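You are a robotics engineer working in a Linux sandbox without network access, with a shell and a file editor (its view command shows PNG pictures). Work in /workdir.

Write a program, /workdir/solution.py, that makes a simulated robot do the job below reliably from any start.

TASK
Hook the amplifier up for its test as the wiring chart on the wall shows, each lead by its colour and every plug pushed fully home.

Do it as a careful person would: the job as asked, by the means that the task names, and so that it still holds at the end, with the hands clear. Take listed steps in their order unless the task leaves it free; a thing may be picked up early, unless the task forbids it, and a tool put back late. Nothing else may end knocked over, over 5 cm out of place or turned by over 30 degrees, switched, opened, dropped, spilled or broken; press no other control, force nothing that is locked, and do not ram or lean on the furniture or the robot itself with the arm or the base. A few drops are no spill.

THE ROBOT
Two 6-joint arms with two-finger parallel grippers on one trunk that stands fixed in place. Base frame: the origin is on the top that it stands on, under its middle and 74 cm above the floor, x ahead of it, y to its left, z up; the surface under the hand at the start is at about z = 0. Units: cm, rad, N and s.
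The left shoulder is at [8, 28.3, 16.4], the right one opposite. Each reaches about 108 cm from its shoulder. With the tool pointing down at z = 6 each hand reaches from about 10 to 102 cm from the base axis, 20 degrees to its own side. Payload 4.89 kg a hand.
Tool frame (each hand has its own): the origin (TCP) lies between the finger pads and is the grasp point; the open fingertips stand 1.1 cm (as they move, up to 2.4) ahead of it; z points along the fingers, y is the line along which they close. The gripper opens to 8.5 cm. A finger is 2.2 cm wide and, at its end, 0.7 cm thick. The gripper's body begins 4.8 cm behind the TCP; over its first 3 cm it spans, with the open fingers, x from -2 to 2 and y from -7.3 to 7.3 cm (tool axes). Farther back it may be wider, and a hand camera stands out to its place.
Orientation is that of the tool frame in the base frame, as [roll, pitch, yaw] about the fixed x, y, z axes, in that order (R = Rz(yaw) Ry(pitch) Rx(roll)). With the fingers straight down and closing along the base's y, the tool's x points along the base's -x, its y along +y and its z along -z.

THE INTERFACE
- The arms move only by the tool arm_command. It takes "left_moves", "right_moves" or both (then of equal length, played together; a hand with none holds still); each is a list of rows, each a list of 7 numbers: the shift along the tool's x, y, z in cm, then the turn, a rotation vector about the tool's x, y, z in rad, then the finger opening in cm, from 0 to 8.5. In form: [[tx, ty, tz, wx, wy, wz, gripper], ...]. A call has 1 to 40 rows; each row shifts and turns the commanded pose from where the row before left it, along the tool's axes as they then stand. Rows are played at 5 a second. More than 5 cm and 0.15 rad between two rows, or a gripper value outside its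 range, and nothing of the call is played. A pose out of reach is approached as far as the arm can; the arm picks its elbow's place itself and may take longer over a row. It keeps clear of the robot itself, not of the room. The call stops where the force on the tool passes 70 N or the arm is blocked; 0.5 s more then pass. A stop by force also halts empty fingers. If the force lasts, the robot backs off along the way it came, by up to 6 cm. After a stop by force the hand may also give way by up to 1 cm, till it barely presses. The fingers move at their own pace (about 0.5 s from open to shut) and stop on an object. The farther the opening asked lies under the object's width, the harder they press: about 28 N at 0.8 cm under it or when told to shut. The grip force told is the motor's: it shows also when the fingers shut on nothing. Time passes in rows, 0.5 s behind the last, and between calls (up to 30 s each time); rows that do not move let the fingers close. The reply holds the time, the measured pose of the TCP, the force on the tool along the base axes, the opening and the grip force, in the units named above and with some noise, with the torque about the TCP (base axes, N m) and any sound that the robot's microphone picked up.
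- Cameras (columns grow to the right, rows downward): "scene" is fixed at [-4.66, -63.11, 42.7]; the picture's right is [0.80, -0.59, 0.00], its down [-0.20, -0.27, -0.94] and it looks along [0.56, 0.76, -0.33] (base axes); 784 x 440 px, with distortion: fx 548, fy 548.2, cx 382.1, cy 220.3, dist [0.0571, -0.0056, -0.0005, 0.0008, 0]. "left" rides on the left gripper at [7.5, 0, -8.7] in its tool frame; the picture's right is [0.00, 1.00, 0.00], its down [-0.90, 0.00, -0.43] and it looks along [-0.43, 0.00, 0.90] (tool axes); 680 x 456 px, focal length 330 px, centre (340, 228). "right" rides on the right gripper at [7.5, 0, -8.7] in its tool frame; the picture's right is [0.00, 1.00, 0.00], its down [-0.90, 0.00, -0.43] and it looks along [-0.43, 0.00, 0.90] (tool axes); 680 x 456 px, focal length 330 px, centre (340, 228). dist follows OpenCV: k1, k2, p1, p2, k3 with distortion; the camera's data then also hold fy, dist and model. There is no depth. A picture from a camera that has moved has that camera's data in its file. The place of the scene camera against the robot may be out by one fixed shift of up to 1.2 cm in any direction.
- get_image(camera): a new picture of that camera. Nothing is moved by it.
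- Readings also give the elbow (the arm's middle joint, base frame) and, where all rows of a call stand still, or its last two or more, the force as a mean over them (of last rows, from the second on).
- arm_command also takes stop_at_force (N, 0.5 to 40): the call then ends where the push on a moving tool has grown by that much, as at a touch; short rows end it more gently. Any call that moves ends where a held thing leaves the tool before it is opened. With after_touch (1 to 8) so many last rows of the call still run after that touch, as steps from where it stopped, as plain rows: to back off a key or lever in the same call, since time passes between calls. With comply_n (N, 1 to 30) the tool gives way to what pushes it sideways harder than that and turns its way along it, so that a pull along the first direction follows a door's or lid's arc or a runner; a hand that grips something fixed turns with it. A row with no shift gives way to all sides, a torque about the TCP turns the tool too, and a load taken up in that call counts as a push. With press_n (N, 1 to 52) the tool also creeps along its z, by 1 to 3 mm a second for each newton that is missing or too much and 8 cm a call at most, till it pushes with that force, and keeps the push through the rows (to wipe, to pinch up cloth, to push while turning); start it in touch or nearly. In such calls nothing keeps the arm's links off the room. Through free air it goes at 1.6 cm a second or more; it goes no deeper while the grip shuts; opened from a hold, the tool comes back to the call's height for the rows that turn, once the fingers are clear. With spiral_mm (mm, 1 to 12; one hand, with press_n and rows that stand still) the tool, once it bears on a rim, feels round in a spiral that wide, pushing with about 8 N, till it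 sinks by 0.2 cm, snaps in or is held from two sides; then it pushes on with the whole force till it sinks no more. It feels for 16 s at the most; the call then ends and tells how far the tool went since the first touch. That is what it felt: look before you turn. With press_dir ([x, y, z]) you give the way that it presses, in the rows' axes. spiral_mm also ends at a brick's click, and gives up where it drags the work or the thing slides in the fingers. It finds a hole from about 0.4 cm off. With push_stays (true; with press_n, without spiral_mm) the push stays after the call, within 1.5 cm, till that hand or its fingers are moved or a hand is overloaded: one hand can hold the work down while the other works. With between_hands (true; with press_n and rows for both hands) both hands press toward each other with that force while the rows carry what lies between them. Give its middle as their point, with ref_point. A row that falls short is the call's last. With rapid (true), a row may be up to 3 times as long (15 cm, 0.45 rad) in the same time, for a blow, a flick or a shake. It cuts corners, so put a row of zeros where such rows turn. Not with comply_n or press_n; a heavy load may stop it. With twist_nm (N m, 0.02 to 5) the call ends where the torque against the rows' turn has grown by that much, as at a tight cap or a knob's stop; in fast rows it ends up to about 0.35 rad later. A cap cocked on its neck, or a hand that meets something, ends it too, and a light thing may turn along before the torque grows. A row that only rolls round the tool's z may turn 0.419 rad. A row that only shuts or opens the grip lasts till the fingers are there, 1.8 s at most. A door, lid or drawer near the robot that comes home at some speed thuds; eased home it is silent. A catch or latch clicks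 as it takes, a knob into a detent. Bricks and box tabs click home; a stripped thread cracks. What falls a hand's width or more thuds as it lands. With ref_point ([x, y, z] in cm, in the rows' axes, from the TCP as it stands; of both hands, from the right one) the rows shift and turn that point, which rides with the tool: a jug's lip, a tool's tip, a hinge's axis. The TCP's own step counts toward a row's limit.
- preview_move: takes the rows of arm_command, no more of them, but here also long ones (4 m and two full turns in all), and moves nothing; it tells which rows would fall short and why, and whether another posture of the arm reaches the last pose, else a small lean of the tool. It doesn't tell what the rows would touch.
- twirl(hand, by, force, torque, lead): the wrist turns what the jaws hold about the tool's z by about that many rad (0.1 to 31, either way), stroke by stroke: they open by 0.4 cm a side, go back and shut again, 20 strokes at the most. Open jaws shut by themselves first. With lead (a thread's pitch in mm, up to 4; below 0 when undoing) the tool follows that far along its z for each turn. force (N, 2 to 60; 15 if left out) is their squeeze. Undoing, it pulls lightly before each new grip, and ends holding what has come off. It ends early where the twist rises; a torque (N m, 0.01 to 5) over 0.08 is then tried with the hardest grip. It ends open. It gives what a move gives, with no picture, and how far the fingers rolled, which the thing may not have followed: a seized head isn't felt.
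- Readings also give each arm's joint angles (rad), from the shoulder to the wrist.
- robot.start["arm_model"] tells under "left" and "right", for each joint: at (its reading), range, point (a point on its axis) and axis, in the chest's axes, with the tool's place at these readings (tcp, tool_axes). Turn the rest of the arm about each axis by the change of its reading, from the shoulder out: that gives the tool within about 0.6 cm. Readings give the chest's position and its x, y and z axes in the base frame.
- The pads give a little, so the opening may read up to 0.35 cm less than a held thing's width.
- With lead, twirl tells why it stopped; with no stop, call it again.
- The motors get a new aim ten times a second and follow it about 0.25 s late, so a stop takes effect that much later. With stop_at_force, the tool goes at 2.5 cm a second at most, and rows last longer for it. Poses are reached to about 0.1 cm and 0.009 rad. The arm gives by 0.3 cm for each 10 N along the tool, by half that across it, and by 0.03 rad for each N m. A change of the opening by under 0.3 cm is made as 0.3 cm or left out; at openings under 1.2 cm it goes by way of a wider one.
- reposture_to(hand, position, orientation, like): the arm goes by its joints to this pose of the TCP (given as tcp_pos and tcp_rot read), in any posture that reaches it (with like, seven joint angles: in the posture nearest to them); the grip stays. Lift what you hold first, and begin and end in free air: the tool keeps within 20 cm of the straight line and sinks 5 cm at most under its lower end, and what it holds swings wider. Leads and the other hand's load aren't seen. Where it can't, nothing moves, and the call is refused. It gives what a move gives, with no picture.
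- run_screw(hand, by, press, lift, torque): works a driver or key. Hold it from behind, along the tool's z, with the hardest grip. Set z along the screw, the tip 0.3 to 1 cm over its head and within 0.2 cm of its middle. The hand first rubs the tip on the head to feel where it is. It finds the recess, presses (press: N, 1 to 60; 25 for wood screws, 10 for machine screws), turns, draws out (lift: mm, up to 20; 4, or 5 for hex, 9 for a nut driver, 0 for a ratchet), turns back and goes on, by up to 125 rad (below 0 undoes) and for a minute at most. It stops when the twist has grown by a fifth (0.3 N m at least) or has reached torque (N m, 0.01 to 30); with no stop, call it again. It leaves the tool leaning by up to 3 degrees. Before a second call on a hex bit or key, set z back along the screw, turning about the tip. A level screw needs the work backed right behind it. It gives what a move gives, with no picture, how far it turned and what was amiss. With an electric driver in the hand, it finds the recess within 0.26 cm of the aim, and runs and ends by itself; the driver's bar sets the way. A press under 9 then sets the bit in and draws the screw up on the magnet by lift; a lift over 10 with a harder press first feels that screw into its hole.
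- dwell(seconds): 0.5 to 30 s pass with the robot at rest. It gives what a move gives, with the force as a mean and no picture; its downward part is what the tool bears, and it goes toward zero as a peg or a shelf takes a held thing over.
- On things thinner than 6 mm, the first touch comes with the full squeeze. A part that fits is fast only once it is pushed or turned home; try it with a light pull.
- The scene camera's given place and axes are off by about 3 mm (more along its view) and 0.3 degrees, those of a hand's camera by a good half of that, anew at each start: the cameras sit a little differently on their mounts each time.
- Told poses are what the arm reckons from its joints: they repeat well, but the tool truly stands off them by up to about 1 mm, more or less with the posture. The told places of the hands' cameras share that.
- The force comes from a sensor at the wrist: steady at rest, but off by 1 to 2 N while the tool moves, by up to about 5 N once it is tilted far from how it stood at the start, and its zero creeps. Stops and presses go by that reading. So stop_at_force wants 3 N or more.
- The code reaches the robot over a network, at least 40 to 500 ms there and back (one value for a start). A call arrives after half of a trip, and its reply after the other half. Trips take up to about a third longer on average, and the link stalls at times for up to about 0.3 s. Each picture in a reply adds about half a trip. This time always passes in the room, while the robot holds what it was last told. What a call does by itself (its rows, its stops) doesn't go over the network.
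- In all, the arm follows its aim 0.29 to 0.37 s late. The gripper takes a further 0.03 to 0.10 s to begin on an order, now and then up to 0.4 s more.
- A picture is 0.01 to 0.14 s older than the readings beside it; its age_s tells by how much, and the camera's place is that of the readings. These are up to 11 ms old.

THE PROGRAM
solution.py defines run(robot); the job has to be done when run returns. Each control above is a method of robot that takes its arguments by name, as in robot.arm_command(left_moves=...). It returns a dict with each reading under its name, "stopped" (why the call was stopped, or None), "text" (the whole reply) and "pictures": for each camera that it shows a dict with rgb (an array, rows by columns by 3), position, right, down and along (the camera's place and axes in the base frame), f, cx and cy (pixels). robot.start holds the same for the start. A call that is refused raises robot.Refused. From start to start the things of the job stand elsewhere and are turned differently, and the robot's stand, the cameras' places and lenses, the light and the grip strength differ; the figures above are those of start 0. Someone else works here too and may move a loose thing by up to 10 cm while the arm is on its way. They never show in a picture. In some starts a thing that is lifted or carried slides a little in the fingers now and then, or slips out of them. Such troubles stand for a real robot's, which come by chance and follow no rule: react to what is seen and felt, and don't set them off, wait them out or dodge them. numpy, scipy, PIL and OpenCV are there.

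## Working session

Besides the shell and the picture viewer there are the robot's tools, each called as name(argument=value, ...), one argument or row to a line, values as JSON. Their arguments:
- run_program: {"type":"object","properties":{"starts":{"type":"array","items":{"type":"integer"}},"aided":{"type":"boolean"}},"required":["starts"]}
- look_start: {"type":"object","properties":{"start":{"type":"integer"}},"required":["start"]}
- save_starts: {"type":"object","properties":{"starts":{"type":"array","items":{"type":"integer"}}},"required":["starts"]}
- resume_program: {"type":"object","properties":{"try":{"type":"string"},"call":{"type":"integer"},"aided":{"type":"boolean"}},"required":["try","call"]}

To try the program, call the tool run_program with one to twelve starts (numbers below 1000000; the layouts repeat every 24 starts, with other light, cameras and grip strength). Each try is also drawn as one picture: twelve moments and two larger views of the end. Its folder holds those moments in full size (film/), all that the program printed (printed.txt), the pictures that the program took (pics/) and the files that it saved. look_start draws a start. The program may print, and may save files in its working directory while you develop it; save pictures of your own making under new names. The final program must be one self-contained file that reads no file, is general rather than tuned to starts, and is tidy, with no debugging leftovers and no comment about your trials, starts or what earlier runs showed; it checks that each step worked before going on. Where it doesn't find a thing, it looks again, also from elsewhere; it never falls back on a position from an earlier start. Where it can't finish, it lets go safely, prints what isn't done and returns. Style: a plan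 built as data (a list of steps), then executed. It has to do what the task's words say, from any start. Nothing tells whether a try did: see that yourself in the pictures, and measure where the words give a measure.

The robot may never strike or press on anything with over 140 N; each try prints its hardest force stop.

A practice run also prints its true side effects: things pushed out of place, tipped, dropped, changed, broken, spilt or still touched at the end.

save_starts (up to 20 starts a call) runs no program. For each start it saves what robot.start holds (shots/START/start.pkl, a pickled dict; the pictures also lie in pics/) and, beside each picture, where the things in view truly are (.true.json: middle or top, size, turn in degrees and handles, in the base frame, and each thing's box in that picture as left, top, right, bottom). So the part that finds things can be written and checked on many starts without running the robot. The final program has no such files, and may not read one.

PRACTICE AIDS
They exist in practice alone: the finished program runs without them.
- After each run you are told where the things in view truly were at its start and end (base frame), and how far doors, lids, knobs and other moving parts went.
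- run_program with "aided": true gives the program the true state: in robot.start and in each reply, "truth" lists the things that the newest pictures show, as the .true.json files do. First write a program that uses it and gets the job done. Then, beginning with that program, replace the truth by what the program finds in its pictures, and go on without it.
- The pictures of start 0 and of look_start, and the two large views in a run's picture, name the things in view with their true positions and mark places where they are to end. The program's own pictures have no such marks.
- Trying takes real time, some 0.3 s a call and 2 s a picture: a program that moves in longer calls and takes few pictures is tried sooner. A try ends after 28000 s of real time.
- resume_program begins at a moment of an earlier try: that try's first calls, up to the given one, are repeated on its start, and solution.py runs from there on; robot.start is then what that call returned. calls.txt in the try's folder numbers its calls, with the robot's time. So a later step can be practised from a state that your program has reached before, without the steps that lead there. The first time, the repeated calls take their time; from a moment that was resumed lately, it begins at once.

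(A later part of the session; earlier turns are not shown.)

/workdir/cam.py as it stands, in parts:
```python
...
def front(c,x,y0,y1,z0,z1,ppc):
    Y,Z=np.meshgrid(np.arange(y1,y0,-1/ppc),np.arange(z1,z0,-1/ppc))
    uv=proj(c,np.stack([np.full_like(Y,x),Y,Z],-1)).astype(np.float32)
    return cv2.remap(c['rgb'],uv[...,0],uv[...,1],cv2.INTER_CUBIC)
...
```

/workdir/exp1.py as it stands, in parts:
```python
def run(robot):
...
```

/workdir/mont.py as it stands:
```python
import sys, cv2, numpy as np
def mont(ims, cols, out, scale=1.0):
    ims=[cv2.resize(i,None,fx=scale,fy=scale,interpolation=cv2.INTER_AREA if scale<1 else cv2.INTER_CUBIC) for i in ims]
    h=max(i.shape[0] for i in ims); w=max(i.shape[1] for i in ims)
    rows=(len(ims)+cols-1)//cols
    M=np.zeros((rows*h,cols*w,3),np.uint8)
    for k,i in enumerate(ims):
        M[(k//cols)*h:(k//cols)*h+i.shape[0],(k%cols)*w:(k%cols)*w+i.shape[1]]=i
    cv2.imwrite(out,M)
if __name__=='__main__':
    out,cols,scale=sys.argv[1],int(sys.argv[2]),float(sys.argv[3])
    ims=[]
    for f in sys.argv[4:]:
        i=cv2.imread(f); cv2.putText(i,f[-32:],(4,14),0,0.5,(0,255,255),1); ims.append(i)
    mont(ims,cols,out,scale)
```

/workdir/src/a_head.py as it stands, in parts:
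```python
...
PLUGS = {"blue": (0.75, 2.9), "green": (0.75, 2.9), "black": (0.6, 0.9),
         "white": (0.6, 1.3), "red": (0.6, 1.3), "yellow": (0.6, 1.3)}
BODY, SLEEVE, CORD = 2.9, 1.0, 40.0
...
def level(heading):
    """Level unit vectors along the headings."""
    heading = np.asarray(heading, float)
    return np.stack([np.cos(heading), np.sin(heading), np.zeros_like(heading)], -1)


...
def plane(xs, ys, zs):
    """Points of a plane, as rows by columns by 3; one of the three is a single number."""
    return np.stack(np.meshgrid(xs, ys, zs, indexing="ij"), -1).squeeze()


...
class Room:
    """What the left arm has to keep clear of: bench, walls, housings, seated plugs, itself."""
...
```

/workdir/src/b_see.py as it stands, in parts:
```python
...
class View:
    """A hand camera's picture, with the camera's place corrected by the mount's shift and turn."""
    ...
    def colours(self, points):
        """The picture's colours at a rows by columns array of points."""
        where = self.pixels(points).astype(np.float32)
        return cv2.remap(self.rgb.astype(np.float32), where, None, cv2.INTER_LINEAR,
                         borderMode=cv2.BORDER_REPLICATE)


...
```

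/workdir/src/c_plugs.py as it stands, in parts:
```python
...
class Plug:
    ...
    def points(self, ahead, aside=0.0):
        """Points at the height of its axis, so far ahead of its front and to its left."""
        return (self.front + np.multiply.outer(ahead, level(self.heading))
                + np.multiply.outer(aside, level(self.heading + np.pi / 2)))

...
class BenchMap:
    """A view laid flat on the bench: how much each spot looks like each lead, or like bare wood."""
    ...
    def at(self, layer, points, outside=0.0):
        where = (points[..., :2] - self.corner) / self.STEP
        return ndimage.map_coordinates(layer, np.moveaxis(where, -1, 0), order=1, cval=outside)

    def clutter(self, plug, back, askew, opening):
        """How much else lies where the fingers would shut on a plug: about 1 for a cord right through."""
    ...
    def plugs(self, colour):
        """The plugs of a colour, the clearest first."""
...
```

```bash
cd /workdir; cat src/c_plugs2.py src/d_job.py dev.py; cat lib.py ev.sh top.py
```

```text
# ---------------------------------------------------------------- choosing a hold

@dataclass
class Hold:
    """A way to take a plug and to set it down again, in a socket or on the bench."""
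    plug: Plug
    take: np.ndarray        # the pose at which the fingers shut
    opening: float          # of the fingers till then
    front: np.ndarray       # the front of the plug's body in the tool frame
    cost: float
    leave: np.ndarray = None    # the pose at which they open

    def outline(self):
        """The gripper with the plug's pin."""
        radius, pin = PLUGS[self.plug.colour]
        tip = self.front + pin * np.array([-np.cos(self.take[4]), 0, np.sin(self.take[4])])
        return np.vstack([hand_outline(2 * radius), tip])


def raised(pose, outline):
    """The pose moved straight up to the height of travel."""
    lowest = placed(outline, pose)[..., 2].min(-1)
    return shifted(pose, np.multiply.outer(np.maximum(TRAVEL_HEIGHT + 0.5 - lowest, 0), [0, 0, 1]))


def holds_on(plug, room):
    """The ways in which the arm can take a plug, the best first."""
    holds = []
    for askew in (0.0, 0.2, -0.2, 0.4, -0.4, 0.6, -0.6, 0.8, -0.8):
        if sum(hold.cost < 0.5 + 3 * askew ** 2 and hold.take[4] > 0 for hold in holds) < 3:
            holds += holds_askew(plug, room, askew)
    return sorted(holds, key=lambda hold: hold.cost)


def holds_askew(plug, room, askew):
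    """Holds with the hand turned against the plug; the shutting fingers turn it straight."""
    radius = PLUGS[plug.colour][0]
    opening = 2 * radius / np.cos(askew) + 2.2 * np.tan(abs(askew)) + SLACK
    outline = hand_outline(opening)
    tilt, roll, back = grid(np.arange(-8, 9) * 0.085, np.arange(-1, 4) * 0.075, [1.5, 1.9, 2.3]).T
    angles = np.column_stack([np.full(len(tilt), wrapped(plug.heading + askew)), tilt, roll])
    poses = poses_with(np.zeros(3), plug.points(-back), angles)
    along = tool_axes(poses)[:, :, 2]
    depth = (placed(outline, poses)[..., 2].min(1) - TIP_HEIGHT) / along[:, 2]
    poses = shifted(poses, -depth[:, None] * along)
    fronts = np.column_stack([-back * np.cos(tilt), 0 * back, depth + back * np.sin(tilt)])

    body = back[:, None] - np.arange(0.05, BODY, 0.1)
    on_pads = ((np.abs(body * np.cos(tilt[:, None])) < 1.1)
               & (depth[:, None] + body * np.sin(tilt[:, None]) < fingertip(2 * radius) - 0.12))
    pinched = 0.1 * on_pads.sum(1)
    cost = (3 * askew ** 2 + 3 * (tilt - 0.1) ** 2 + 12 * roll ** 2 + 0.8 * (2.2 - pinched)
            + 0.5 * np.abs(back - 1.9))
    for each in np.unique(back):
        cost[back == each] += 6 * plug.bench.clutter(plug, each, askew, opening)
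    usable = np.flatnonzero(pinched >= 0.5)
    spare = np.minimum(room.margin(poses[usable], outline), room.margin(raised(poses[usable], outline), outline))
    cost[usable] += 1.5 * ramp(spare, 1, 0)
    return [Hold(plug, poses[i], opening, fronts[i], cost[i]) for i in usable[spare > 0]]


def into_socket(holds, room, socket):
    """Those of the holds that can bring the plug into a socket, the best first."""
    radius, pin = PLUGS[holds[0].plug.colour]
    outline = hand_outline(2 * radius + SLACK)
    rolls = np.arange(0, 0.62, 0.06)
    fitting, tried = [], {}
    for hold in holds[:400]:
        key = tuple(hold.front.round(1))
        if key not in tried:
            home = poses_with(hold.front, room.sockets[socket], grid([0], [hold.take[4]], rolls))
            before = shifted(home, [-pin - 1, 0, 0])
            spare = np.min([room.margin(p, outline) for p in (home, before, raised(before, outline))], 0)
            cost = np.where(spare > 0, 1.5 * ramp(spare, 1, 0) + rolls, np.inf)
            tried[key] = home[np.argmin(cost)], cost.min()
        home, cost = tried[key]
        if np.isfinite(cost):
            fitting.append(replace(hold, leave=home, cost=hold.cost + cost))
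    return sorted(fitting, key=lambda hold: hold.cost)


def onto_bench(holds, room):
    """Those of the holds that can lay the plug in a free and handy place, the best first."""
    plug, bench = holds[0].plug, holds[0].plug.bench
    radius, pin = PLUGS[plug.colour]
    outline = hand_outline(2 * radius + SLACK)
    x, y = grid(np.arange(room.face - 17, room.face - pin - 1.4), plug.front[1] + np.arange(-20, 13)).T
    fronts = np.column_stack([x, y, np.full(len(x), radius)])
    around = fronts[:, None] + grid(np.arange(-4.5, 1.1, 0.5), np.arange(-2.6, 2.7, 0.2), [0])
    crowded = bench.at(np.maximum(bench.covered, ~bench.seen), around, 1.0).mean(1)
    awkward = ramp(room.margin(poses_with([-1.9, 0, 2.1], fronts, grid([0], [0.1], [0]) + 0 * fronts), outline), 1.5, -3)
    way = np.linalg.norm(fronts - plug.front, axis=1)
    merit = 12 * crowded + 3 * awkward + 0.04 * way + 2 * (way < 3)
    spots = np.argsort(merit)[:25]
    fitting = []
    for hold in holds[:40]:
        spot, heading = grid(spots, [0, 0.5 * hold.take[3], hold.take[3]]).T
        spot = spot.astype(int)
        angles = np.column_stack([heading, np.full((len(spot), 2), [hold.take[4], 0])])
        laid = poses_with(hold.front, fronts[spot] + [0, 0, 0.1], angles)
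        spare = np.minimum(room.margin(laid, outline), room.margin(raised(laid, outline), outline))
        cost = np.where(spare > 0, merit[spot] + 1.5 * ramp(spare, 1, 0) + np.abs(heading), np.inf)
        if np.isfinite(cost.min()):
            fitting.append(replace(hold, leave=laid[np.argmin(cost)], cost=hold.cost + cost.min()))
    return sorted(fitting, key=lambda hold: hold.cost)


# ---------------------------------------------------------------- the job

class Job:
    """What is known of the bench, and the steps that the plan is made of."""

    def __init__(self, robot):
        self.robot = robot
        self.hand = Hand(robot, "left")
        self.room = Room(robot.start)
        self.mount = np.zeros(6)
        self.chart = None       # the lead's colour for each socket
        self.loose = {colour: [] for colour in PLUGS}
        self.setbacks = [0] * len(SOCKETS)

    def travel(self, goal, outline=None, **options):
        """Go to a pose through free air."""
        hand = self.hand
        outline = hand_outline(hand.opening) if outline is None else outline
        for route in self.room.routes(hand.pose, goal, outline):
            if hand.can_reach(route):
                reply = hand.move(route, **options)
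                if reply["stopped"] or not hand.is_at(goal):
                    raise Setback("the arm was held up on its way")
                return
        raise Setback("no clear way for the arm")

    def picture(self):
        return View(self.robot.get_image(camera="left")["pictures"]["left"], self.mount)

    def look_at(self, target, angles, distance):
        """A picture of the target from about this distance, with about these tool angles."""
        choices = grid(np.arange(-0.6, 0.7, 0.3), np.arange(-0.45, 0.31, 0.15), np.arange(-0.15, 0.7, 0.15),
                       [0, 4, 8], [-0.5, -0.25, 0, 0.25, 0.5])
        choices = choices[np.argsort(choices ** 2 @ [1, 6, 6, 0.01, 3.5])]
        aim = np.column_stack([choices[:, 4], np.full(len(choices), -0.33), np.ones(len(choices))])
        aim *= ((distance + choices[:, 3]) / np.linalg.norm(aim, axis=1))[:, None]
        poses = poses_with(CAMERA_AT + aim @ CAMERA_AXES.T, target, angles + choices[:, :3])
        for batch in np.array_split(poses, 20):
            for pose in batch[self.room.margin(batch, hand_outline(self.hand.opening), TRAVEL_HEIGHT + 1) > 1][:2]:
                try:
                    self.travel(pose)
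                    return self.picture()
                except Setback:
                    continue
        raise Setback("no place to look from")

    def park(self):
        right = Hand(self.robot, "right")
        right.move(PARKED)
        if not right.is_at(PARKED[-1]):
            raise Setback("the right arm is not out of the way")

    def find_bench(self):
        """Find the side wall and the housings' fronts, from up where the hand starts."""
        view = self.picture()
        face, edge = bench_ends(view, 0), bench_ends(view, 1)
        if face is None or edge is None:
            self.hand.move(shifted(self.hand.pose, [0, -4, 2]))
            raise Setback("the ends of the bench are not in sight")
        self.room.face, self.room.wall = face + 0.2, edge + 0.8

    def survey(self):
        """Find the sockets, and with them how the camera sits on the hand."""
        room = self.room
        views = [self.look_at([room.face, room.wall - aside, RING_HEIGHT], angles, distance)
                 for aside, *angles, distance in SURVEY]
        found = fit_sockets(views, room.face, room.wall)
        if found is None:
            raise Setback("the sockets were not all found")
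        room.sockets, self.mount = found
        room.face = room.sockets[:, 0].mean()

    def read_chart(self):
        room = self.room
        x, middle = room.face + BACK_WALL, room.sockets[:, 1].mean() - 3
        view = self.look_at([x, middle, 30.0], [0.0, 1.25, 0.0], 36)
        self.chart = chart_lines(view, x, middle)
        if self.chart is None:
            raise Setback("the chart could not be read")

    # Loose plugs

    def scan(self, x, y, distance):
        """Look straight down at a place and note the loose plugs in sight."""
        bench = BenchMap(self.look_at([x, y, 0.0], [0.0, -0.1, 0.0], distance), self.room)
        for colour, known in self.loose.items():
            seated = [self.room.sockets[i] - [2, 0, 0] for i, c in self.room.seated.items() if c == colour]
            shown = [plug for plug in bench.plugs(colour) if plug.score > 0.42 and all(
                np.linalg.norm(bench.view.pixels(at) - bench.view.pixels(plug.middle)) > 25 for at in seated)]
            hidden = [plug for plug in known if not bench.view.sees(plug.points(np.array([1.0, -5.0]))).all()
                      and all(np.linalg.norm(plug.middle - other.middle) > 3 for other in shown)]
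            self.loose[colour] = (shown + hidden)[:2 - len(seated)]
        return bench

    def missing(self):
        """The colours of which a loose plug's place is not known."""
        seated = list(self.room.seated.values())
        return [colour for colour, known in self.loose.items() if len(known) + seated.count(colour) < 2]

    def find_plugs(self):
        """Look the bench over, nearest places first, till every loose plug has been seen."""
        room = self.room
        for back, distance in ((15, 34), (9, 24), (21, 28)):
            ys = room.sockets[0, 1] - np.arange(10, 75, distance * 0.75)
            for y in sorted(ys, key=lambda y: abs(y - self.hand.pose[1])):
                if not self.missing():
                    return
                self.scan(room.face - back, y, distance)

    def best_hold(self, plug, socket):
        """The best hold for bringing a plug to a socket, or for laying it handier; None if there is none."""
        holds = holds_on(plug, self.room)
        if not holds:
            return []
        direct = into_socket(holds, self.room, socket)
        if direct and direct[0].cost < holds[0].cost + 3:
            return direct
        aside = [replace(hold, cost=hold.cost + 1) for hold in onto_bench(holds, self.room)]
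        return sorted(direct + aside, key=lambda hold: hold.cost)

    def hindrance(self, plug, socket):
        """How much the cord would be in the way afterwards, with this plug in this socket."""
        room, colour = self.room, plug.colour
        here = room.sockets[socket]
        twin = next(i for i, c in enumerate(self.chart) if c == colour and i != socket)
        there = room.sockets[twin]
        share = np.linspace(0, np.pi if twin in room.seated else 1.0, 30)
        depth = 0.5 * (CORD - 0.57 * abs(there[1] - here[1]))
        cord = np.column_stack([room.face - 2 - depth * np.sin(share) ** 0.6,
                                here[1] + (there[1] - here[1]) * (1 - np.cos(share)) / 2])
        others = [other for c, known in self.loose.items() for other in known if other is not plug]
        cost = sum(2.5 * ramp(np.linalg.norm(cord - other.middle[:2], axis=1).min(), 3.2, 1.6) for other in others)
        for partner in others:
            if partner.colour == colour:
                side = np.sign(here[1] - there[1])
                cost += 2.0 * (side * (plug.middle[1] - partner.middle[1]) < 0)
                cost += 3.0 * ramp(side * (here[1] - partner.middle[1]), 6, 0) + 1.0
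        return cost

    def rank(self, sockets):
        """(cost, socket, plug) for the loose plugs that could go into these sockets, the best first."""
        choices = []
        for socket in sockets:
            for plug in self.loose[self.chart[socket]]:
                holds = self.best_hold(plug, socket)
                if holds:
                    cost = holds[0].cost + self.hindrance(plug, socket) + 3 * self.setbacks[socket]
                    choices.append((cost, socket, plug))
        return sorted(choices, key=lambda choice: choice[0])

    # Handling

    def rise(self, outline=None, **options):
        outline = hand_outline(self.hand.opening) if outline is None else outline
        return self.hand.move(raised(self.hand.pose, outline), 2.0, **options)

    def holding(self, hold):
        return abs(self.hand.opening - 2 * PLUGS[hold.plug.colour][0]) < 0.15

    def take(self, holds):
        """Take the plug with the first of the holds that the arm can carry out."""
        hand = self.hand
        for hold in holds[:6]:
            above = raised(hold.take, hand_outline(hold.opening))
            if hand.can_reach([above, hold.take]):
                break
        else:
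            raise Setback("the plug is out of reach")
        hand.grip = hold.opening
        self.travel(above)
        reply = hand.move(hold.take, 0.5, stop_at_force=8)
        if hand.pose[2] > hold.take[2] + 0.25:
            self.rise()
            raise Setback("something is in the fingers' way")
        hand.set_grip(0.0)
        if not self.holding(hold):
            hand.set_grip(hold.opening)
            self.rise()
            raise Setback("the fingers did not shut on the plug alone")
        return hold

    def carry(self, hold, goal):
        """Lift the plug and bring it down to a pose, stopping if its cord catches."""
        outline = hold.outline()
        self.rise(outline, stop_at_force=TUG)
        self.travel(raised(goal, outline), outline, stop_at_force=TUG)
        self.hand.move(goal, 1.0, stop_at_force=TUG)
        if not self.holding(hold):
            raise Setback("the plug slipped out of the fingers")

    def let_go(self, hold):
        self.hand.set_grip(2 * PLUGS[hold.plug.colour][0] + SLACK)
        self.rise()

    def depth(self, hold, socket):
        """How far the body of the held plug still stands off the socket."""
        return self.room.sockets[socket, 0] - placed(hold.front[None], self.hand.pose)[0, 0]

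    def push_home(self, hold, socket):
        """Feel for the hole and push till the plug snaps in."""
        hand, pin = self.hand, PLUGS[hold.plug.colour][1]
        for force, spiral in ((20, 6), (28, 9)):
            ahead = tool_axes(hand.pose)[0].tolist()
            reply = hand.stand(5, press_n=force, spiral_mm=spiral, press_dir=ahead)
            if "snap" in reply["text"] and self.depth(hold, socket) < 0.5:
                return
            if self.depth(hold, socket) > pin - 0.4:
                hand.move(shifted(hold.leave, [-pin - 0.6, 0, 0]), 0.5)
        raise Setback("the plug did not go in")

    def connect(self, socket, plug):
        """Bring a plug into a socket, or at least to a handier place."""
        room, hand = self.room, self.hand
        self.scan(*plug.middle[:2], 24)
        near = [p for p in self.loose[plug.colour] if np.linalg.norm(p.middle - plug.middle) < 2]
        if not near:
            return
        holds = self.best_hold(near[0], socket)
        if not holds:
            raise Setback("the plug is out of reach")
        hold = self.take(holds)
        self.loose[plug.colour].remove(near[0])
        pin = PLUGS[plug.colour][1]
        try:
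            if hold.leave[2] < RING_HEIGHT:
                self.carry(hold, hold.leave)
            else:
                self.carry(hold, shifted(hold.leave, [-pin - 0.6, 0, 0]))
                self.push_home(hold, socket)
                room.seated[socket] = plug.colour
        except Setback:
            if self.holding(hold):
                hand.move(shifted(hand.pose, [-self.depth(hold, socket) * 0 - 1.0, 0, 0]), 0.5)
                self.carry(hold, shifted(hold.take, [0, 0, 0.1]))
            raise
        finally:
            self.let_go(hold)
            self.loose[plug.colour].clear()

    def hook_up(self):
        for _ in range(40):
            sockets = [i for i in range(len(SOCKETS)) if i not in self.room.seated and self.setbacks[i] < 4]
            if not sockets:
                return
            self.find_plugs()
            choices = self.rank(sockets)
            if not choices:
                return
            cost, socket, plug = choices[0]
            try:
                self.connect(socket, plug)
            except Setback as setback:
                print(f"{SOCKETS[socket][0]}: {setback}")
                self.setbacks[socket] += 1


# ---- dev harness
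import pickle, time, functools, re, traceback
np.set_printoptions(suppress=True,precision=2,linewidth=200)
LOG=open('log.txt','w'); SHORT=[]
def log(*a): print(*a,file=LOG,flush=True)
class Spy:
    def __init__(s,robot): s.r=robot; s.n=0; s.pics=[]; s.truth=None; s.t=0
    def __getattr__(s,k):
        v=getattr(s.r,k)
        if not callable(v) or k=='Refused': return v
        def f(**kw):
            t=time.time(); r=v(**kw); s.n+=1
            if 'truth' in r: s.truth=r['truth']
            if k=='get_image': s.pics.append((s.n,r['pictures'][kw['camera']],r.get('truth'))); log(f'  [{s.n}] pic')
            elif k=='preview_move':
                if 'short' in r['text']: log(f'  [{s.n}] preview',r['text'][:160])
            else:
                s.t=r['time']; o={a:b for a,b in kw.items() if 'moves' not in a and a!='press_dir'}
                extra=[l for l in r['text'].split('\n') if re.match('heard|the left tool went|left_mean',l)]
                log(f"  [{s.n}] t={r['time']:.0f} ({time.time()-t:.0f}) n={len(kw.get('left_moves',[]))}",o or '',np.array(r['left_tcp_pos']),'F',r['left_force'],'o',r['left_opening'],(r['stopped'] or '')[:90],*extra)
            return r
        return f
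def spy(cls,name,pre=None,post=None):
    g=getattr(cls,name)
    @functools.wraps(g)
    def f(self,*a,**k):
        if pre: pre(self,*a)
        try: r=g(self,*a,**k)
        except Setback as e:
            log('!!',name,e); raise
        if post: post(self,r,*a)
        return r
    setattr(cls,name,f)
def pl(p): return f'{p.colour}({p.front[0]:.1f},{p.front[1]:.1f},{np.degrees(p.heading):.0f};{p.score:.2f})'
spy(Job,'rank',post=lambda j,r,*a:log('rank',' '.join(f'{c:.1f}:{s}{p.colour[:3]}{p.front[1]:.0f}' for c,s,p in r[:8])))
spy(Job,'scan',post=lambda j,r,*a:log('loose',' '.join(pl(p) for k in j.loose.values() for p in k if p.bench is r)))
spy(Job,'connect',pre=lambda j,s,p:log(f'== connect {s} {SOCKETS[s][0]} {pl(p)} after call {j.robot.n}'))
spy(Job,'take',pre=lambda j,h:log('take',pl(h[0].plug),'cost %.1f'%h[0].cost,'clutter %.2f'%h[0].plug.bench.clutter(h[0].plug,1.9,0,2.4),'ang',np.degrees(h[0].take[3:]),'front',h[0].front,'leave',h[0].leave))
def _ph(j,r,h,s): log('home: depth %.2f'%j.depth(h,s),'off',j.hand.pose-h.leave); SHORT.append(f'{s}:{j.depth(h,s):.2f}')
spy(Job,'push_home',post=_ph)
spy(Job,'survey',post=lambda j,r:log('survey',j.room.wall,j.room.sockets[[0,-1]].ravel(),j.mount))

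def run(robot):
    r=Spy(robot); job=Job(r); t=time.time()
    try:
        for f in (job.park,job.find_bench,job.survey,job.read_chart,job.hook_up): f()
        for w in (15,40,65): job.look_at([job.room.face-8,job.room.wall-w,2],[0,0.1,0],30)
    except Exception: print(traceback.format_exc()[-700:])
    print('seated',len(job.room.seated),' '.join(SHORT),'real %.0f'%(time.time()-t))
    pickle.dump(dict(log=r.pics,mount=job.mount,sockets=job.room.sockets,face=job.room.face,wall=job.room.wall),open('run.pkl','wb'))
import sys,pickle,json,glob,os
sys.path.insert(0,'/workdir')
for _f in sorted(glob.glob('/workdir/src/*.py')): exec(compile(open(_f).read(),_f,'exec'))
from mont import mont
import cam
np.set_printoptions(suppress=True,precision=2,linewidth=220)
# key events of a run
grep -E '^(==|!!|take|home|rank|note)|stopped in|preview|heard' runs/$1/log.txt | grep -v 'it sank and bears again.*heard: snap' | sed -E 's/stopped in row ([0-9]+) \(left hand\)/ST\1/; s/the force on the tool changed by as much as was asked.*/force/; s/left_mean force/mf/; s/the left tool went since the first touch/went/; s/ front .*//' | grep -v '^rank' | cut -c1-${2:-200}
# usage: top.py RUN call[,call..] [cols]   -> rectified top views of the pictures nearest before these calls
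exec(open("/workdir/lib.py").read())
d=pickle.load(open(f'runs/{sys.argv[1]}/run.pkl','rb')); ims=[]
for c in sys.argv[2].split(','):
    n,pic,_=d['log'][int(c)] if int(c)<0 else [e for e in d['log'] if e[0]<=int(c)][-1]
    im=cv2.rotate(np.ascontiguousarray(pic['rgb'][:300,:,::-1]),cv2.ROTATE_180)
    im=np.clip(im*(110/np.median(im[150:])),0,255).astype(np.uint8)
    cv2.putText(im,f"{n} eye {pic['position'][0]:.0f},{pic['position'][1]:.0f},{pic['position'][2]:.0f}",(4,14),0,0.5,(0,255,255),1); ims.append(im)
mont(ims,int(sys.argv[3]) if len(sys.argv)>3 else 2,'v/t.png',float(sys.argv[4]) if len(sys.argv)>4 else 1.0)
```

View /workdir/start0/pics/000_scene.png

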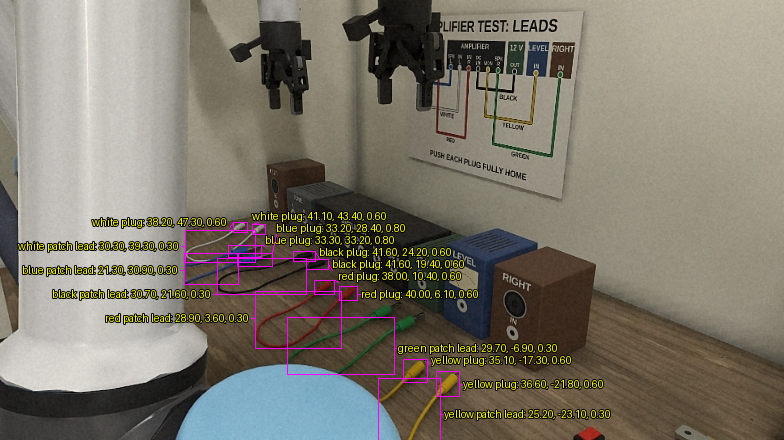

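```bash
cd /workdir; ls runs | tr '\n' ' '; ls runs/009_start0; sh ev.sh 009_start0 170; ls shots | tr '\n' ' '
```

```text
003_start0 004_start0 005_start0 006_start7 007_start0 008_start13 008_start19 008_start3 008_start5 008_start7 008_start8 009_start0 009_start7 010_start7 calls.txt
film
film.png
log.txt
pics
printed.txt
run.pkl
solution.py
== connect 8 SPK R green(41.7,-2.9,8;0.86) after call 41
take green(41.7,-2.8,8;0.87) cost 1.4 clutter 0.22 ang [ 8.42 14.61  0.  ]
home: depth -0.09 off [ 0.3   0.07  0.15  0.   -0.1   0.02]
== connect 9 12 V OUT black(43.1,19.3,1;0.82) after call 71
take black(43.1,19.3,1;0.79) cost 0.1 clutter 0.00 ang [1.43 9.74 0.  ]
home: depth -0.14 off [ 0.26  0.1   0.01  0.   -0.05  0.02]
== connect 6 DC IN black(41.9,22.7,61;0.70) after call 95
take black(42.0,22.7,62;0.76) cost 0.6 clutter 0.00 ang [62.15  9.74  0.  ]
  [108] t=154 (12) n=5 {'press_n': 20, 'spiral_mm': 6} [44.53 13.05  6.4 ] F [-1.1, 0.4, -0.1] o 1.16 ST5: it sank and bears again, or is held from two sides; the comm mf
home: depth -0.29 off [ 0.7   0.07  0.09 -0.   -0.17  0.03]
== connect 10 LEVEL IN yellow(37.7,-21.5,18;0.82) after call 112
take yellow(37.7,-21.6,18;0.84) cost 0.1 clutter 0.00 ang [18.27  9.74  0.  ]
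home: depth -0.07 off [ 0.2   0.1   0.01 -0.01 -0.06  0.01]
== connect 11 RIGHT IN green(42.6,-8.0,-22;0.86) after call 130
take green(42.7,-8.0,-22;0.88) cost 1.0 clutter 0.13 ang [-21.85  14.61   0.  ]
  [143] t=227 (10) n=5 {'press_n': 20, 'spiral_mm': 6} [ 44.49 -22.46   5.93] F [5.7, 1.0, -1.3] o 1.49 ST5: it sank and bears again, or is held from two sides; the comm 
home: depth -0.36 off [ 0.79  0.    0.15 -0.01 -0.2   0.06]
== connect 4 IN L white(42.0,44.0,37;0.78) after call 146
take white(42.1,44.0,37;0.83) cost 1.4 clutter 0.04 ang [48.18 19.48  0.  ]
home: depth -0.00 off [ 0.38  0.1   0.05  0.   -0.16  0.  ]
== connect 7 MON yellow(43.5,-12.6,-12;0.68) after call 167
== connect 5 IN R red(41.2,6.4,25;0.79) after call 173
take red(41.2,6.4,25;0.84) cost 0.2 clutter 0.00 ang [24.72  9.74  0.  ]
home: depth -0.14 off [ 0.34  0.12  0.04 -0.   -0.09  0.01]
== connect 7 MON yellow(43.5,-12.6,-11;0.67) after call 191
== connect 7 MON yellow(40.5,-12.0,167;0.54) after call 197
== connect 7 MON yellow(40.5,-12.0,167;0.54) after call 203
== connect 7 MON yellow(40.6,-12.1,167;0.55) after call 209
== connect 7 MON yellow(40.5,-12.0,167;0.53) after call 215
== connect 7 MON yellow(40.5,-12.0,167;0.56) after call 221
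== connect 7 MON yellow(40.5,-12.0,167;0.56) after call 227
take yellow(40.1,-11.6,159;0.46) cost 6.7 clutter 0.64 ang [-155.3   -19.48    4.3 ]
  [236] t=386 (6) n=4 {'stop_at_force': 10.0} [ 41.4  -12.75   4.73] F [-2.4, -0.2, -3.1] o 1.19 ST3: force
  [238] t=392 (19) n=25 {'stop_at_force': 10.0} [ 37.94 -22.08   8.15] F [2.4, 2.5, -1.6] o 1.19 ST22: force
  [243] t=402 (8) n=7 {'stop_at_force': 10.0} [ 41.22 -12.73   5.58] F [-3.4, 2.5, 4.4] o 1.19 ST6: force
!! connect the arm was held up on its way
== connect 7 MON yellow(38.6,-7.6,61;0.80) after call 248
take yellow(38.6,-7.5,61;0.82) cost 0.2 clutter 0.01 ang [61.43  9.74  0.  ]
  [261] t=441 (12) n=5 {'press_n': 20, 'spiral_mm': 6} [44.37  8.21  6.43] F [-1.6, 0.9, -1.0] o 1.16 ST5: it sank and bears again, or is held from two sides; the comm mf
  [262] t=453 (18) n=5 {'press_n': 28, 'spiral_mm': 9} [44.59  8.25  6.42] F [-0.7, 1.7, 0.0] o 1.16 ST5: it sank and bears again, or is held from two sides; the comm mf:
!! push_home the plug did not go in
!! connect the plug did not go in
== connect 0 LEFT IN blue(33.7,33.1,0;0.79) after call 272
take blue(33.8,33.0,-1;0.88) cost 3.5 clutter 0.38 ang [-0.72  4.87  8.59]
home: depth -0.08 off [ 0.33  0.06  0.07  0.   -0.11  0.02]
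== connect 3 SPK L blue(33.6,27.6,-66;0.83) after call 320
take blue(33.6,27.6,-66;0.87) cost 3.1 clutter 0.49 ang [-66.27   9.74  -4.3 ]
home: depth -0.11 off [ 0.31  0.1   0.03 -0.   -0.09  0.01]
== connect 2 TONE R red(43.4,14.8,-11;0.70) after call 368
take red(43.3,14.8,-12;0.80) cost 0.7 clutter 0.01 ang [-0.54  9.74  0.  ]
  [375] t=601 (4) n=13 {'stop_at_force': 8} [41.13 15.18  5.02] F [-2.0, 1.2, 0.0] o 2.83 ST11: force
!! take something is in the fingers' way
!! connect something is in the fingers' way
== connect 7 MON yellow(39.0,-7.1,52;0.82) after call 409
take yellow(39.1,-7.0,48;0.82) cost 0.2 clutter 0.00 ang [48.    9.74  0.  ]
!! take the fingers did not shut on the plug alone
!! connect the fingers did not shut on the plug alone
== connect 2 TONE R red(44.2,15.3,-9;0.79) after call 452
take red(44.3,15.3,-11;0.78) cost 2.2 clutter 0.06 ang [ 0.89 24.35  0.  ]
  [459] t=675 (5) n=13 {'stop_at_force': 8} [41.54 15.57  4.85] F [-2.0, 1.8, 3.4] o 2.81 ST11: force
!! take something is in the fingers' way
!! connect something is in the fingers' way
== connect 7 MON yellow(41.1,-5.4,46;0.82) after call 493
take yellow(41.2,-5.4,44;0.82) cost 0.1 clutter 0.00 ang [44.42  9.74  0.  ]
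  [506] t=730 (15) n=5 {'press_n': 20, 'spiral_mm': 6} [44.45  8.26  6.26] F [-2.6, 1.1, -1.4] o 1.19 ST5: it sank and bears again, or is held from two sides; the comm mf
home: depth -0.28 off [ 0.71  0.09 -0.03 -0.   -0.19  0.02]
== connect 2 TONE R red(44.2,15.3,-10;0.78) after call 542
take red(44.3,15.3,-11;0.78) cost 2.1 clutter 0.05 ang [ 0.89 24.35  0.  ]
  [549] t=776 (6) n=13 {'stop_at_force': 8} [41.35 15.58  3.58] F [-3.2, 2.2, 0.7] o 2.75 ST13: force
!! take something is in the fingers' way
!! connect something is in the fingers' way
== connect 2 TONE R red(45.1,15.8,-8;0.77) after call 583
take red(45.0,15.8,-8;0.79) cost 3.3 clutter 0.11 ang [-8.42 34.09  0.  ]
  [590] t=814 (3) n=13 {'stop_at_force': 8} [41.68 16.2   5.67] F [-1.2, 1.6, -0.2] o 2.27 ST9: force
!! take something is in the fingers' way
!! connect something is in the fingers' way
0 1 10 11 12 13 14 15 16 17 18 19 2 20 21 22 23 3 4 5 6 7 8 9 
```

```bash
cd /workdir; python top.py 009_start0 30,35,41,71,112,146,272,-1,-2,-3 2 1.0
```

```text
(no output)
```

View /workdir/v/t.png

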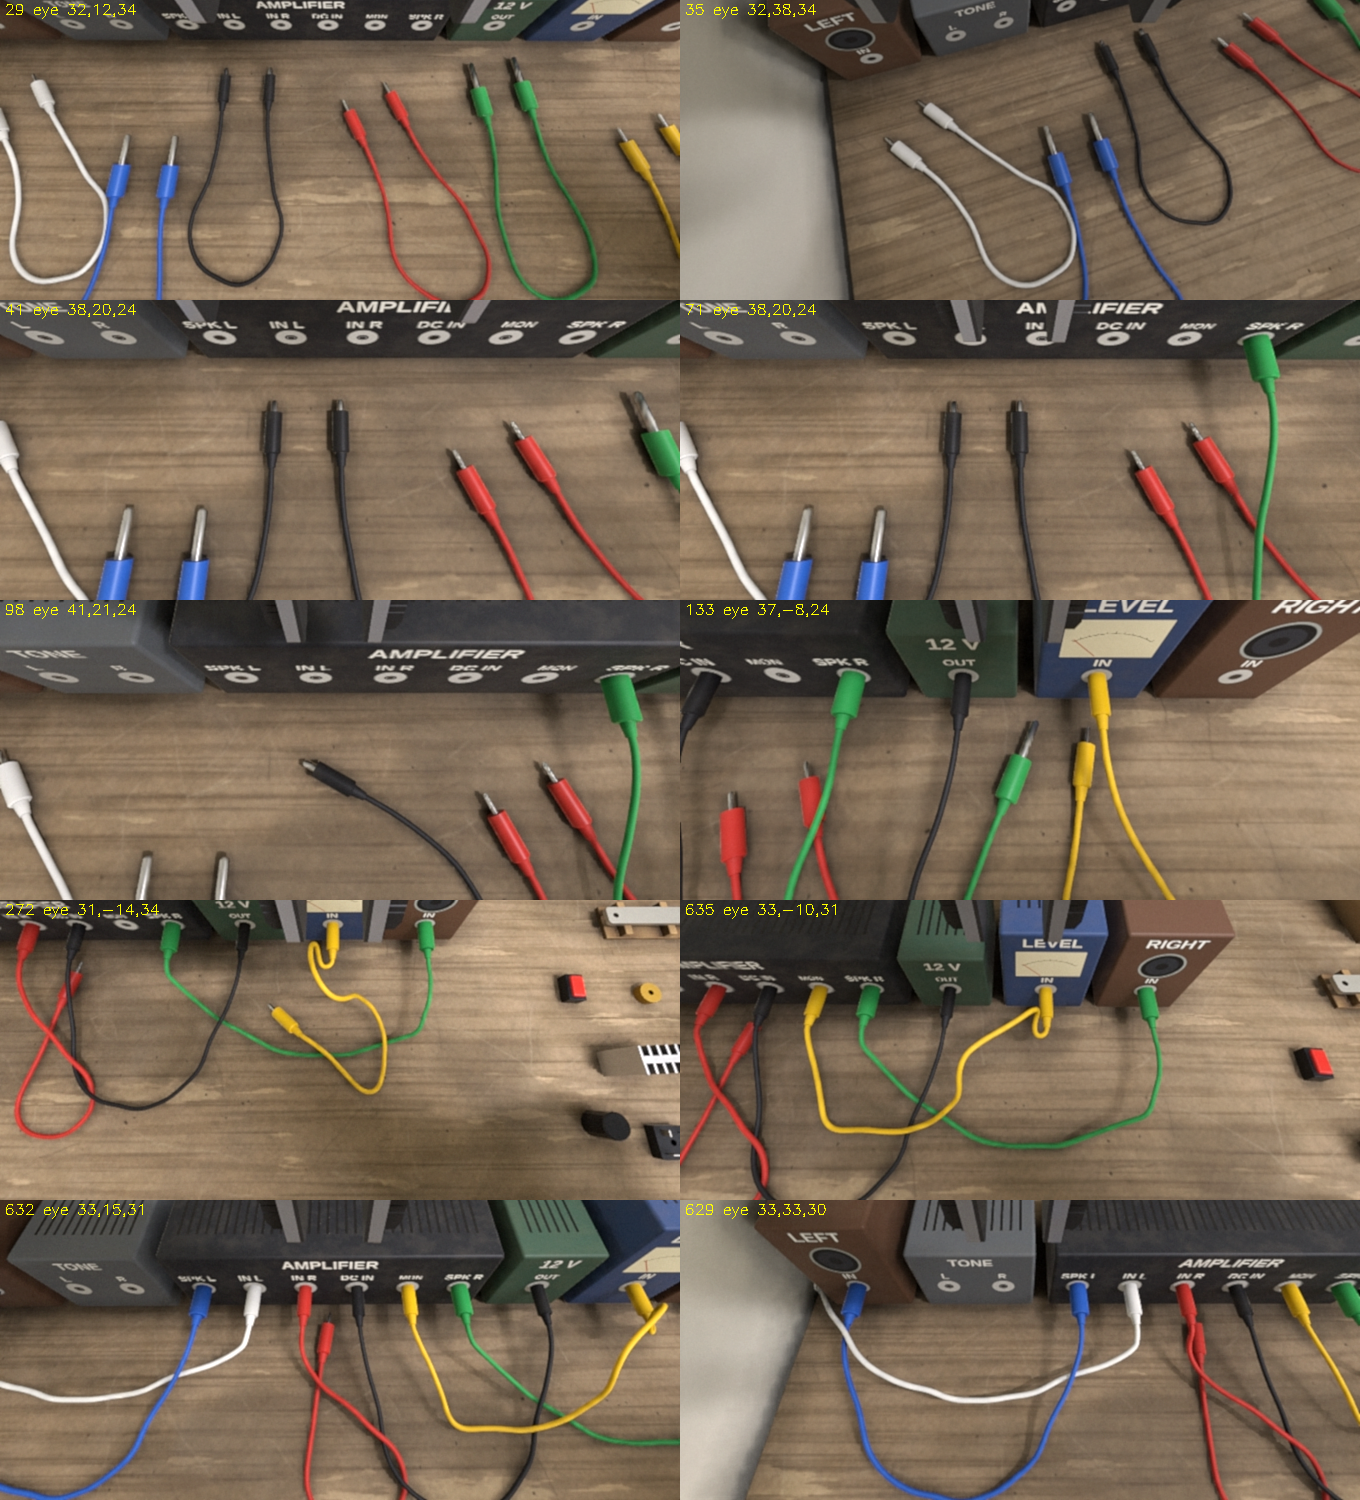

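```bash
cd /workdir; cat > /tmp/tr.py <<'EOF'
exec(open("/workdir/lib.py").read())
def load(run):
    d=pickle.load(open(f'/workdir/runs/{run}/run.pkl','rb'))
    st=pickle.load(open('/workdir/shots/0/start.pkl','rb'))
    room=Room(st); room.face,room.wall,room.sockets=d['face'],d['wall'],d['sockets']
    return d,room
def cord(self, plug, length=50):
    like = cv2.GaussianBlur(self.likeness[plug.colour], (0,0), 1.2)
    point, heading = plug.points(-BODY-SLEEVE), plug.heading+np.pi
    course=[]; bends=np.linspace(-0.6,0.6,31)
    for _ in range(int(length/0.5)):
        headings=heading+np.outer(bends,np.arange(5)*0.5+0.5)
        arcs=point+np.cumsum(0.5*level(headings),1)
        fit=self.at(like,arcs)@np.array([.3,.25,.2,.15,.1])-0.1*bends**2
        b=np.argmax(fit)
        if fit[b]<0.2: break
        point,heading=arcs[b,0],headings[b,0]
        course.append([*point[:2],heading])
    return np.array(course)
if __name__=='__main__':
  d,room=load('009_start0'); ims=[]
  for c in (29,35,272):
    n,pic,_=[e for e in d['log'] if e[0]<=c][-1]
    b=BenchMap(View(pic,d['mount']),room,0.5)
    pts=plane(b.corner[0]+np.arange(b.seen.shape[0])*b.STEP,b.corner[1]+np.arange(b.seen.shape[1])*b.STEP,0.5)
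    im=np.clip(b.view.colours(pts)*b.seen[...,None],0,255).astype(np.uint8)[...,::-1].copy()
    for col in PLUGS:
        ps=[p for p in b.plugs(col) if p.score>.42]
        for p in ps:
            cs=cord(b,p)
            if not len(cs): continue
            oth=[q for q in ps if q is not p]
            L=None
            if oth:
                dd=np.linalg.norm(cs[:,:2]-oth[0].points(-BODY-SLEEVE)[:2],axis=1); L=(np.argmin(dd)+1)*.5,dd.min()
            print(c,col,p.front[:2],len(cs)*.5,L,'clutter %.2f'%b.clutter(p,1.9,0,2.4))
            for q in cs: cv2.circle(im,tuple(((q[:2]-b.corner)/b.STEP)[::-1].astype(int)),1,(255,0,255),-1)
    lk=(np.dstack([b.likeness['white'],b.covered,b.likeness['black']])*255).astype(np.uint8)
    ims+= [im[::-1,::-1].copy(),lk[::-1,::-1].copy()]
  mont(ims,2,'v/t.png',0.9)
EOF
python /tmp/tr.py
```

```text
29 blue [33.67 28.28] 7.0 (np.float64(0.5), np.float64(4.798084367603863)) clutter 0.13
29 blue [33.69 33.05] 7.0 (np.float64(0.5), np.float64(4.802850159158258)) clutter 0.69
29 green [41.66 -2.86] 40.0 (np.float64(36.0), np.float64(0.1714597403194994)) clutter 0.10
29 green [42.34 -7.6 ] 40.0 (np.float64(36.0), np.float64(0.1371616797461537)) clutter 0.07
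29 black [43.12 23.99] 40.5 (np.float64(36.5), np.float64(0.22335753281090406)) clutter 0.00
29 black [43.17 19.25] 40.5 (np.float64(36.0), np.float64(0.2210114000545762)) clutter 0.00
29 red [41.12  6.42] 17.0 (np.float64(0.5), np.float64(4.818966122166479)) clutter 0.01
29 red [39.05 10.75] 14.5 (np.float64(0.5), np.float64(4.835524760885458)) clutter 0.00
35 blue [33.7 33.1] 8.0 (np.float64(0.5), np.float64(4.85488987543392)) clutter 0.88
35 blue [33.67 28.33] 10.5 (np.float64(0.5), np.float64(4.842512353930659)) clutter 0.48
35 white [39.29 47.94] 40.0 (np.float64(36.5), np.float64(0.13493837841510514)) clutter 0.02
35 white [42.18 44.07] 40.0 (np.float64(36.5), np.float64(0.12991005902537833)) clutter 0.03
272 red [31.48 10.02] 10.5 None clutter 0.75
272 yellow [39.16 -6.96] 30.0 None clutter 0.00
```

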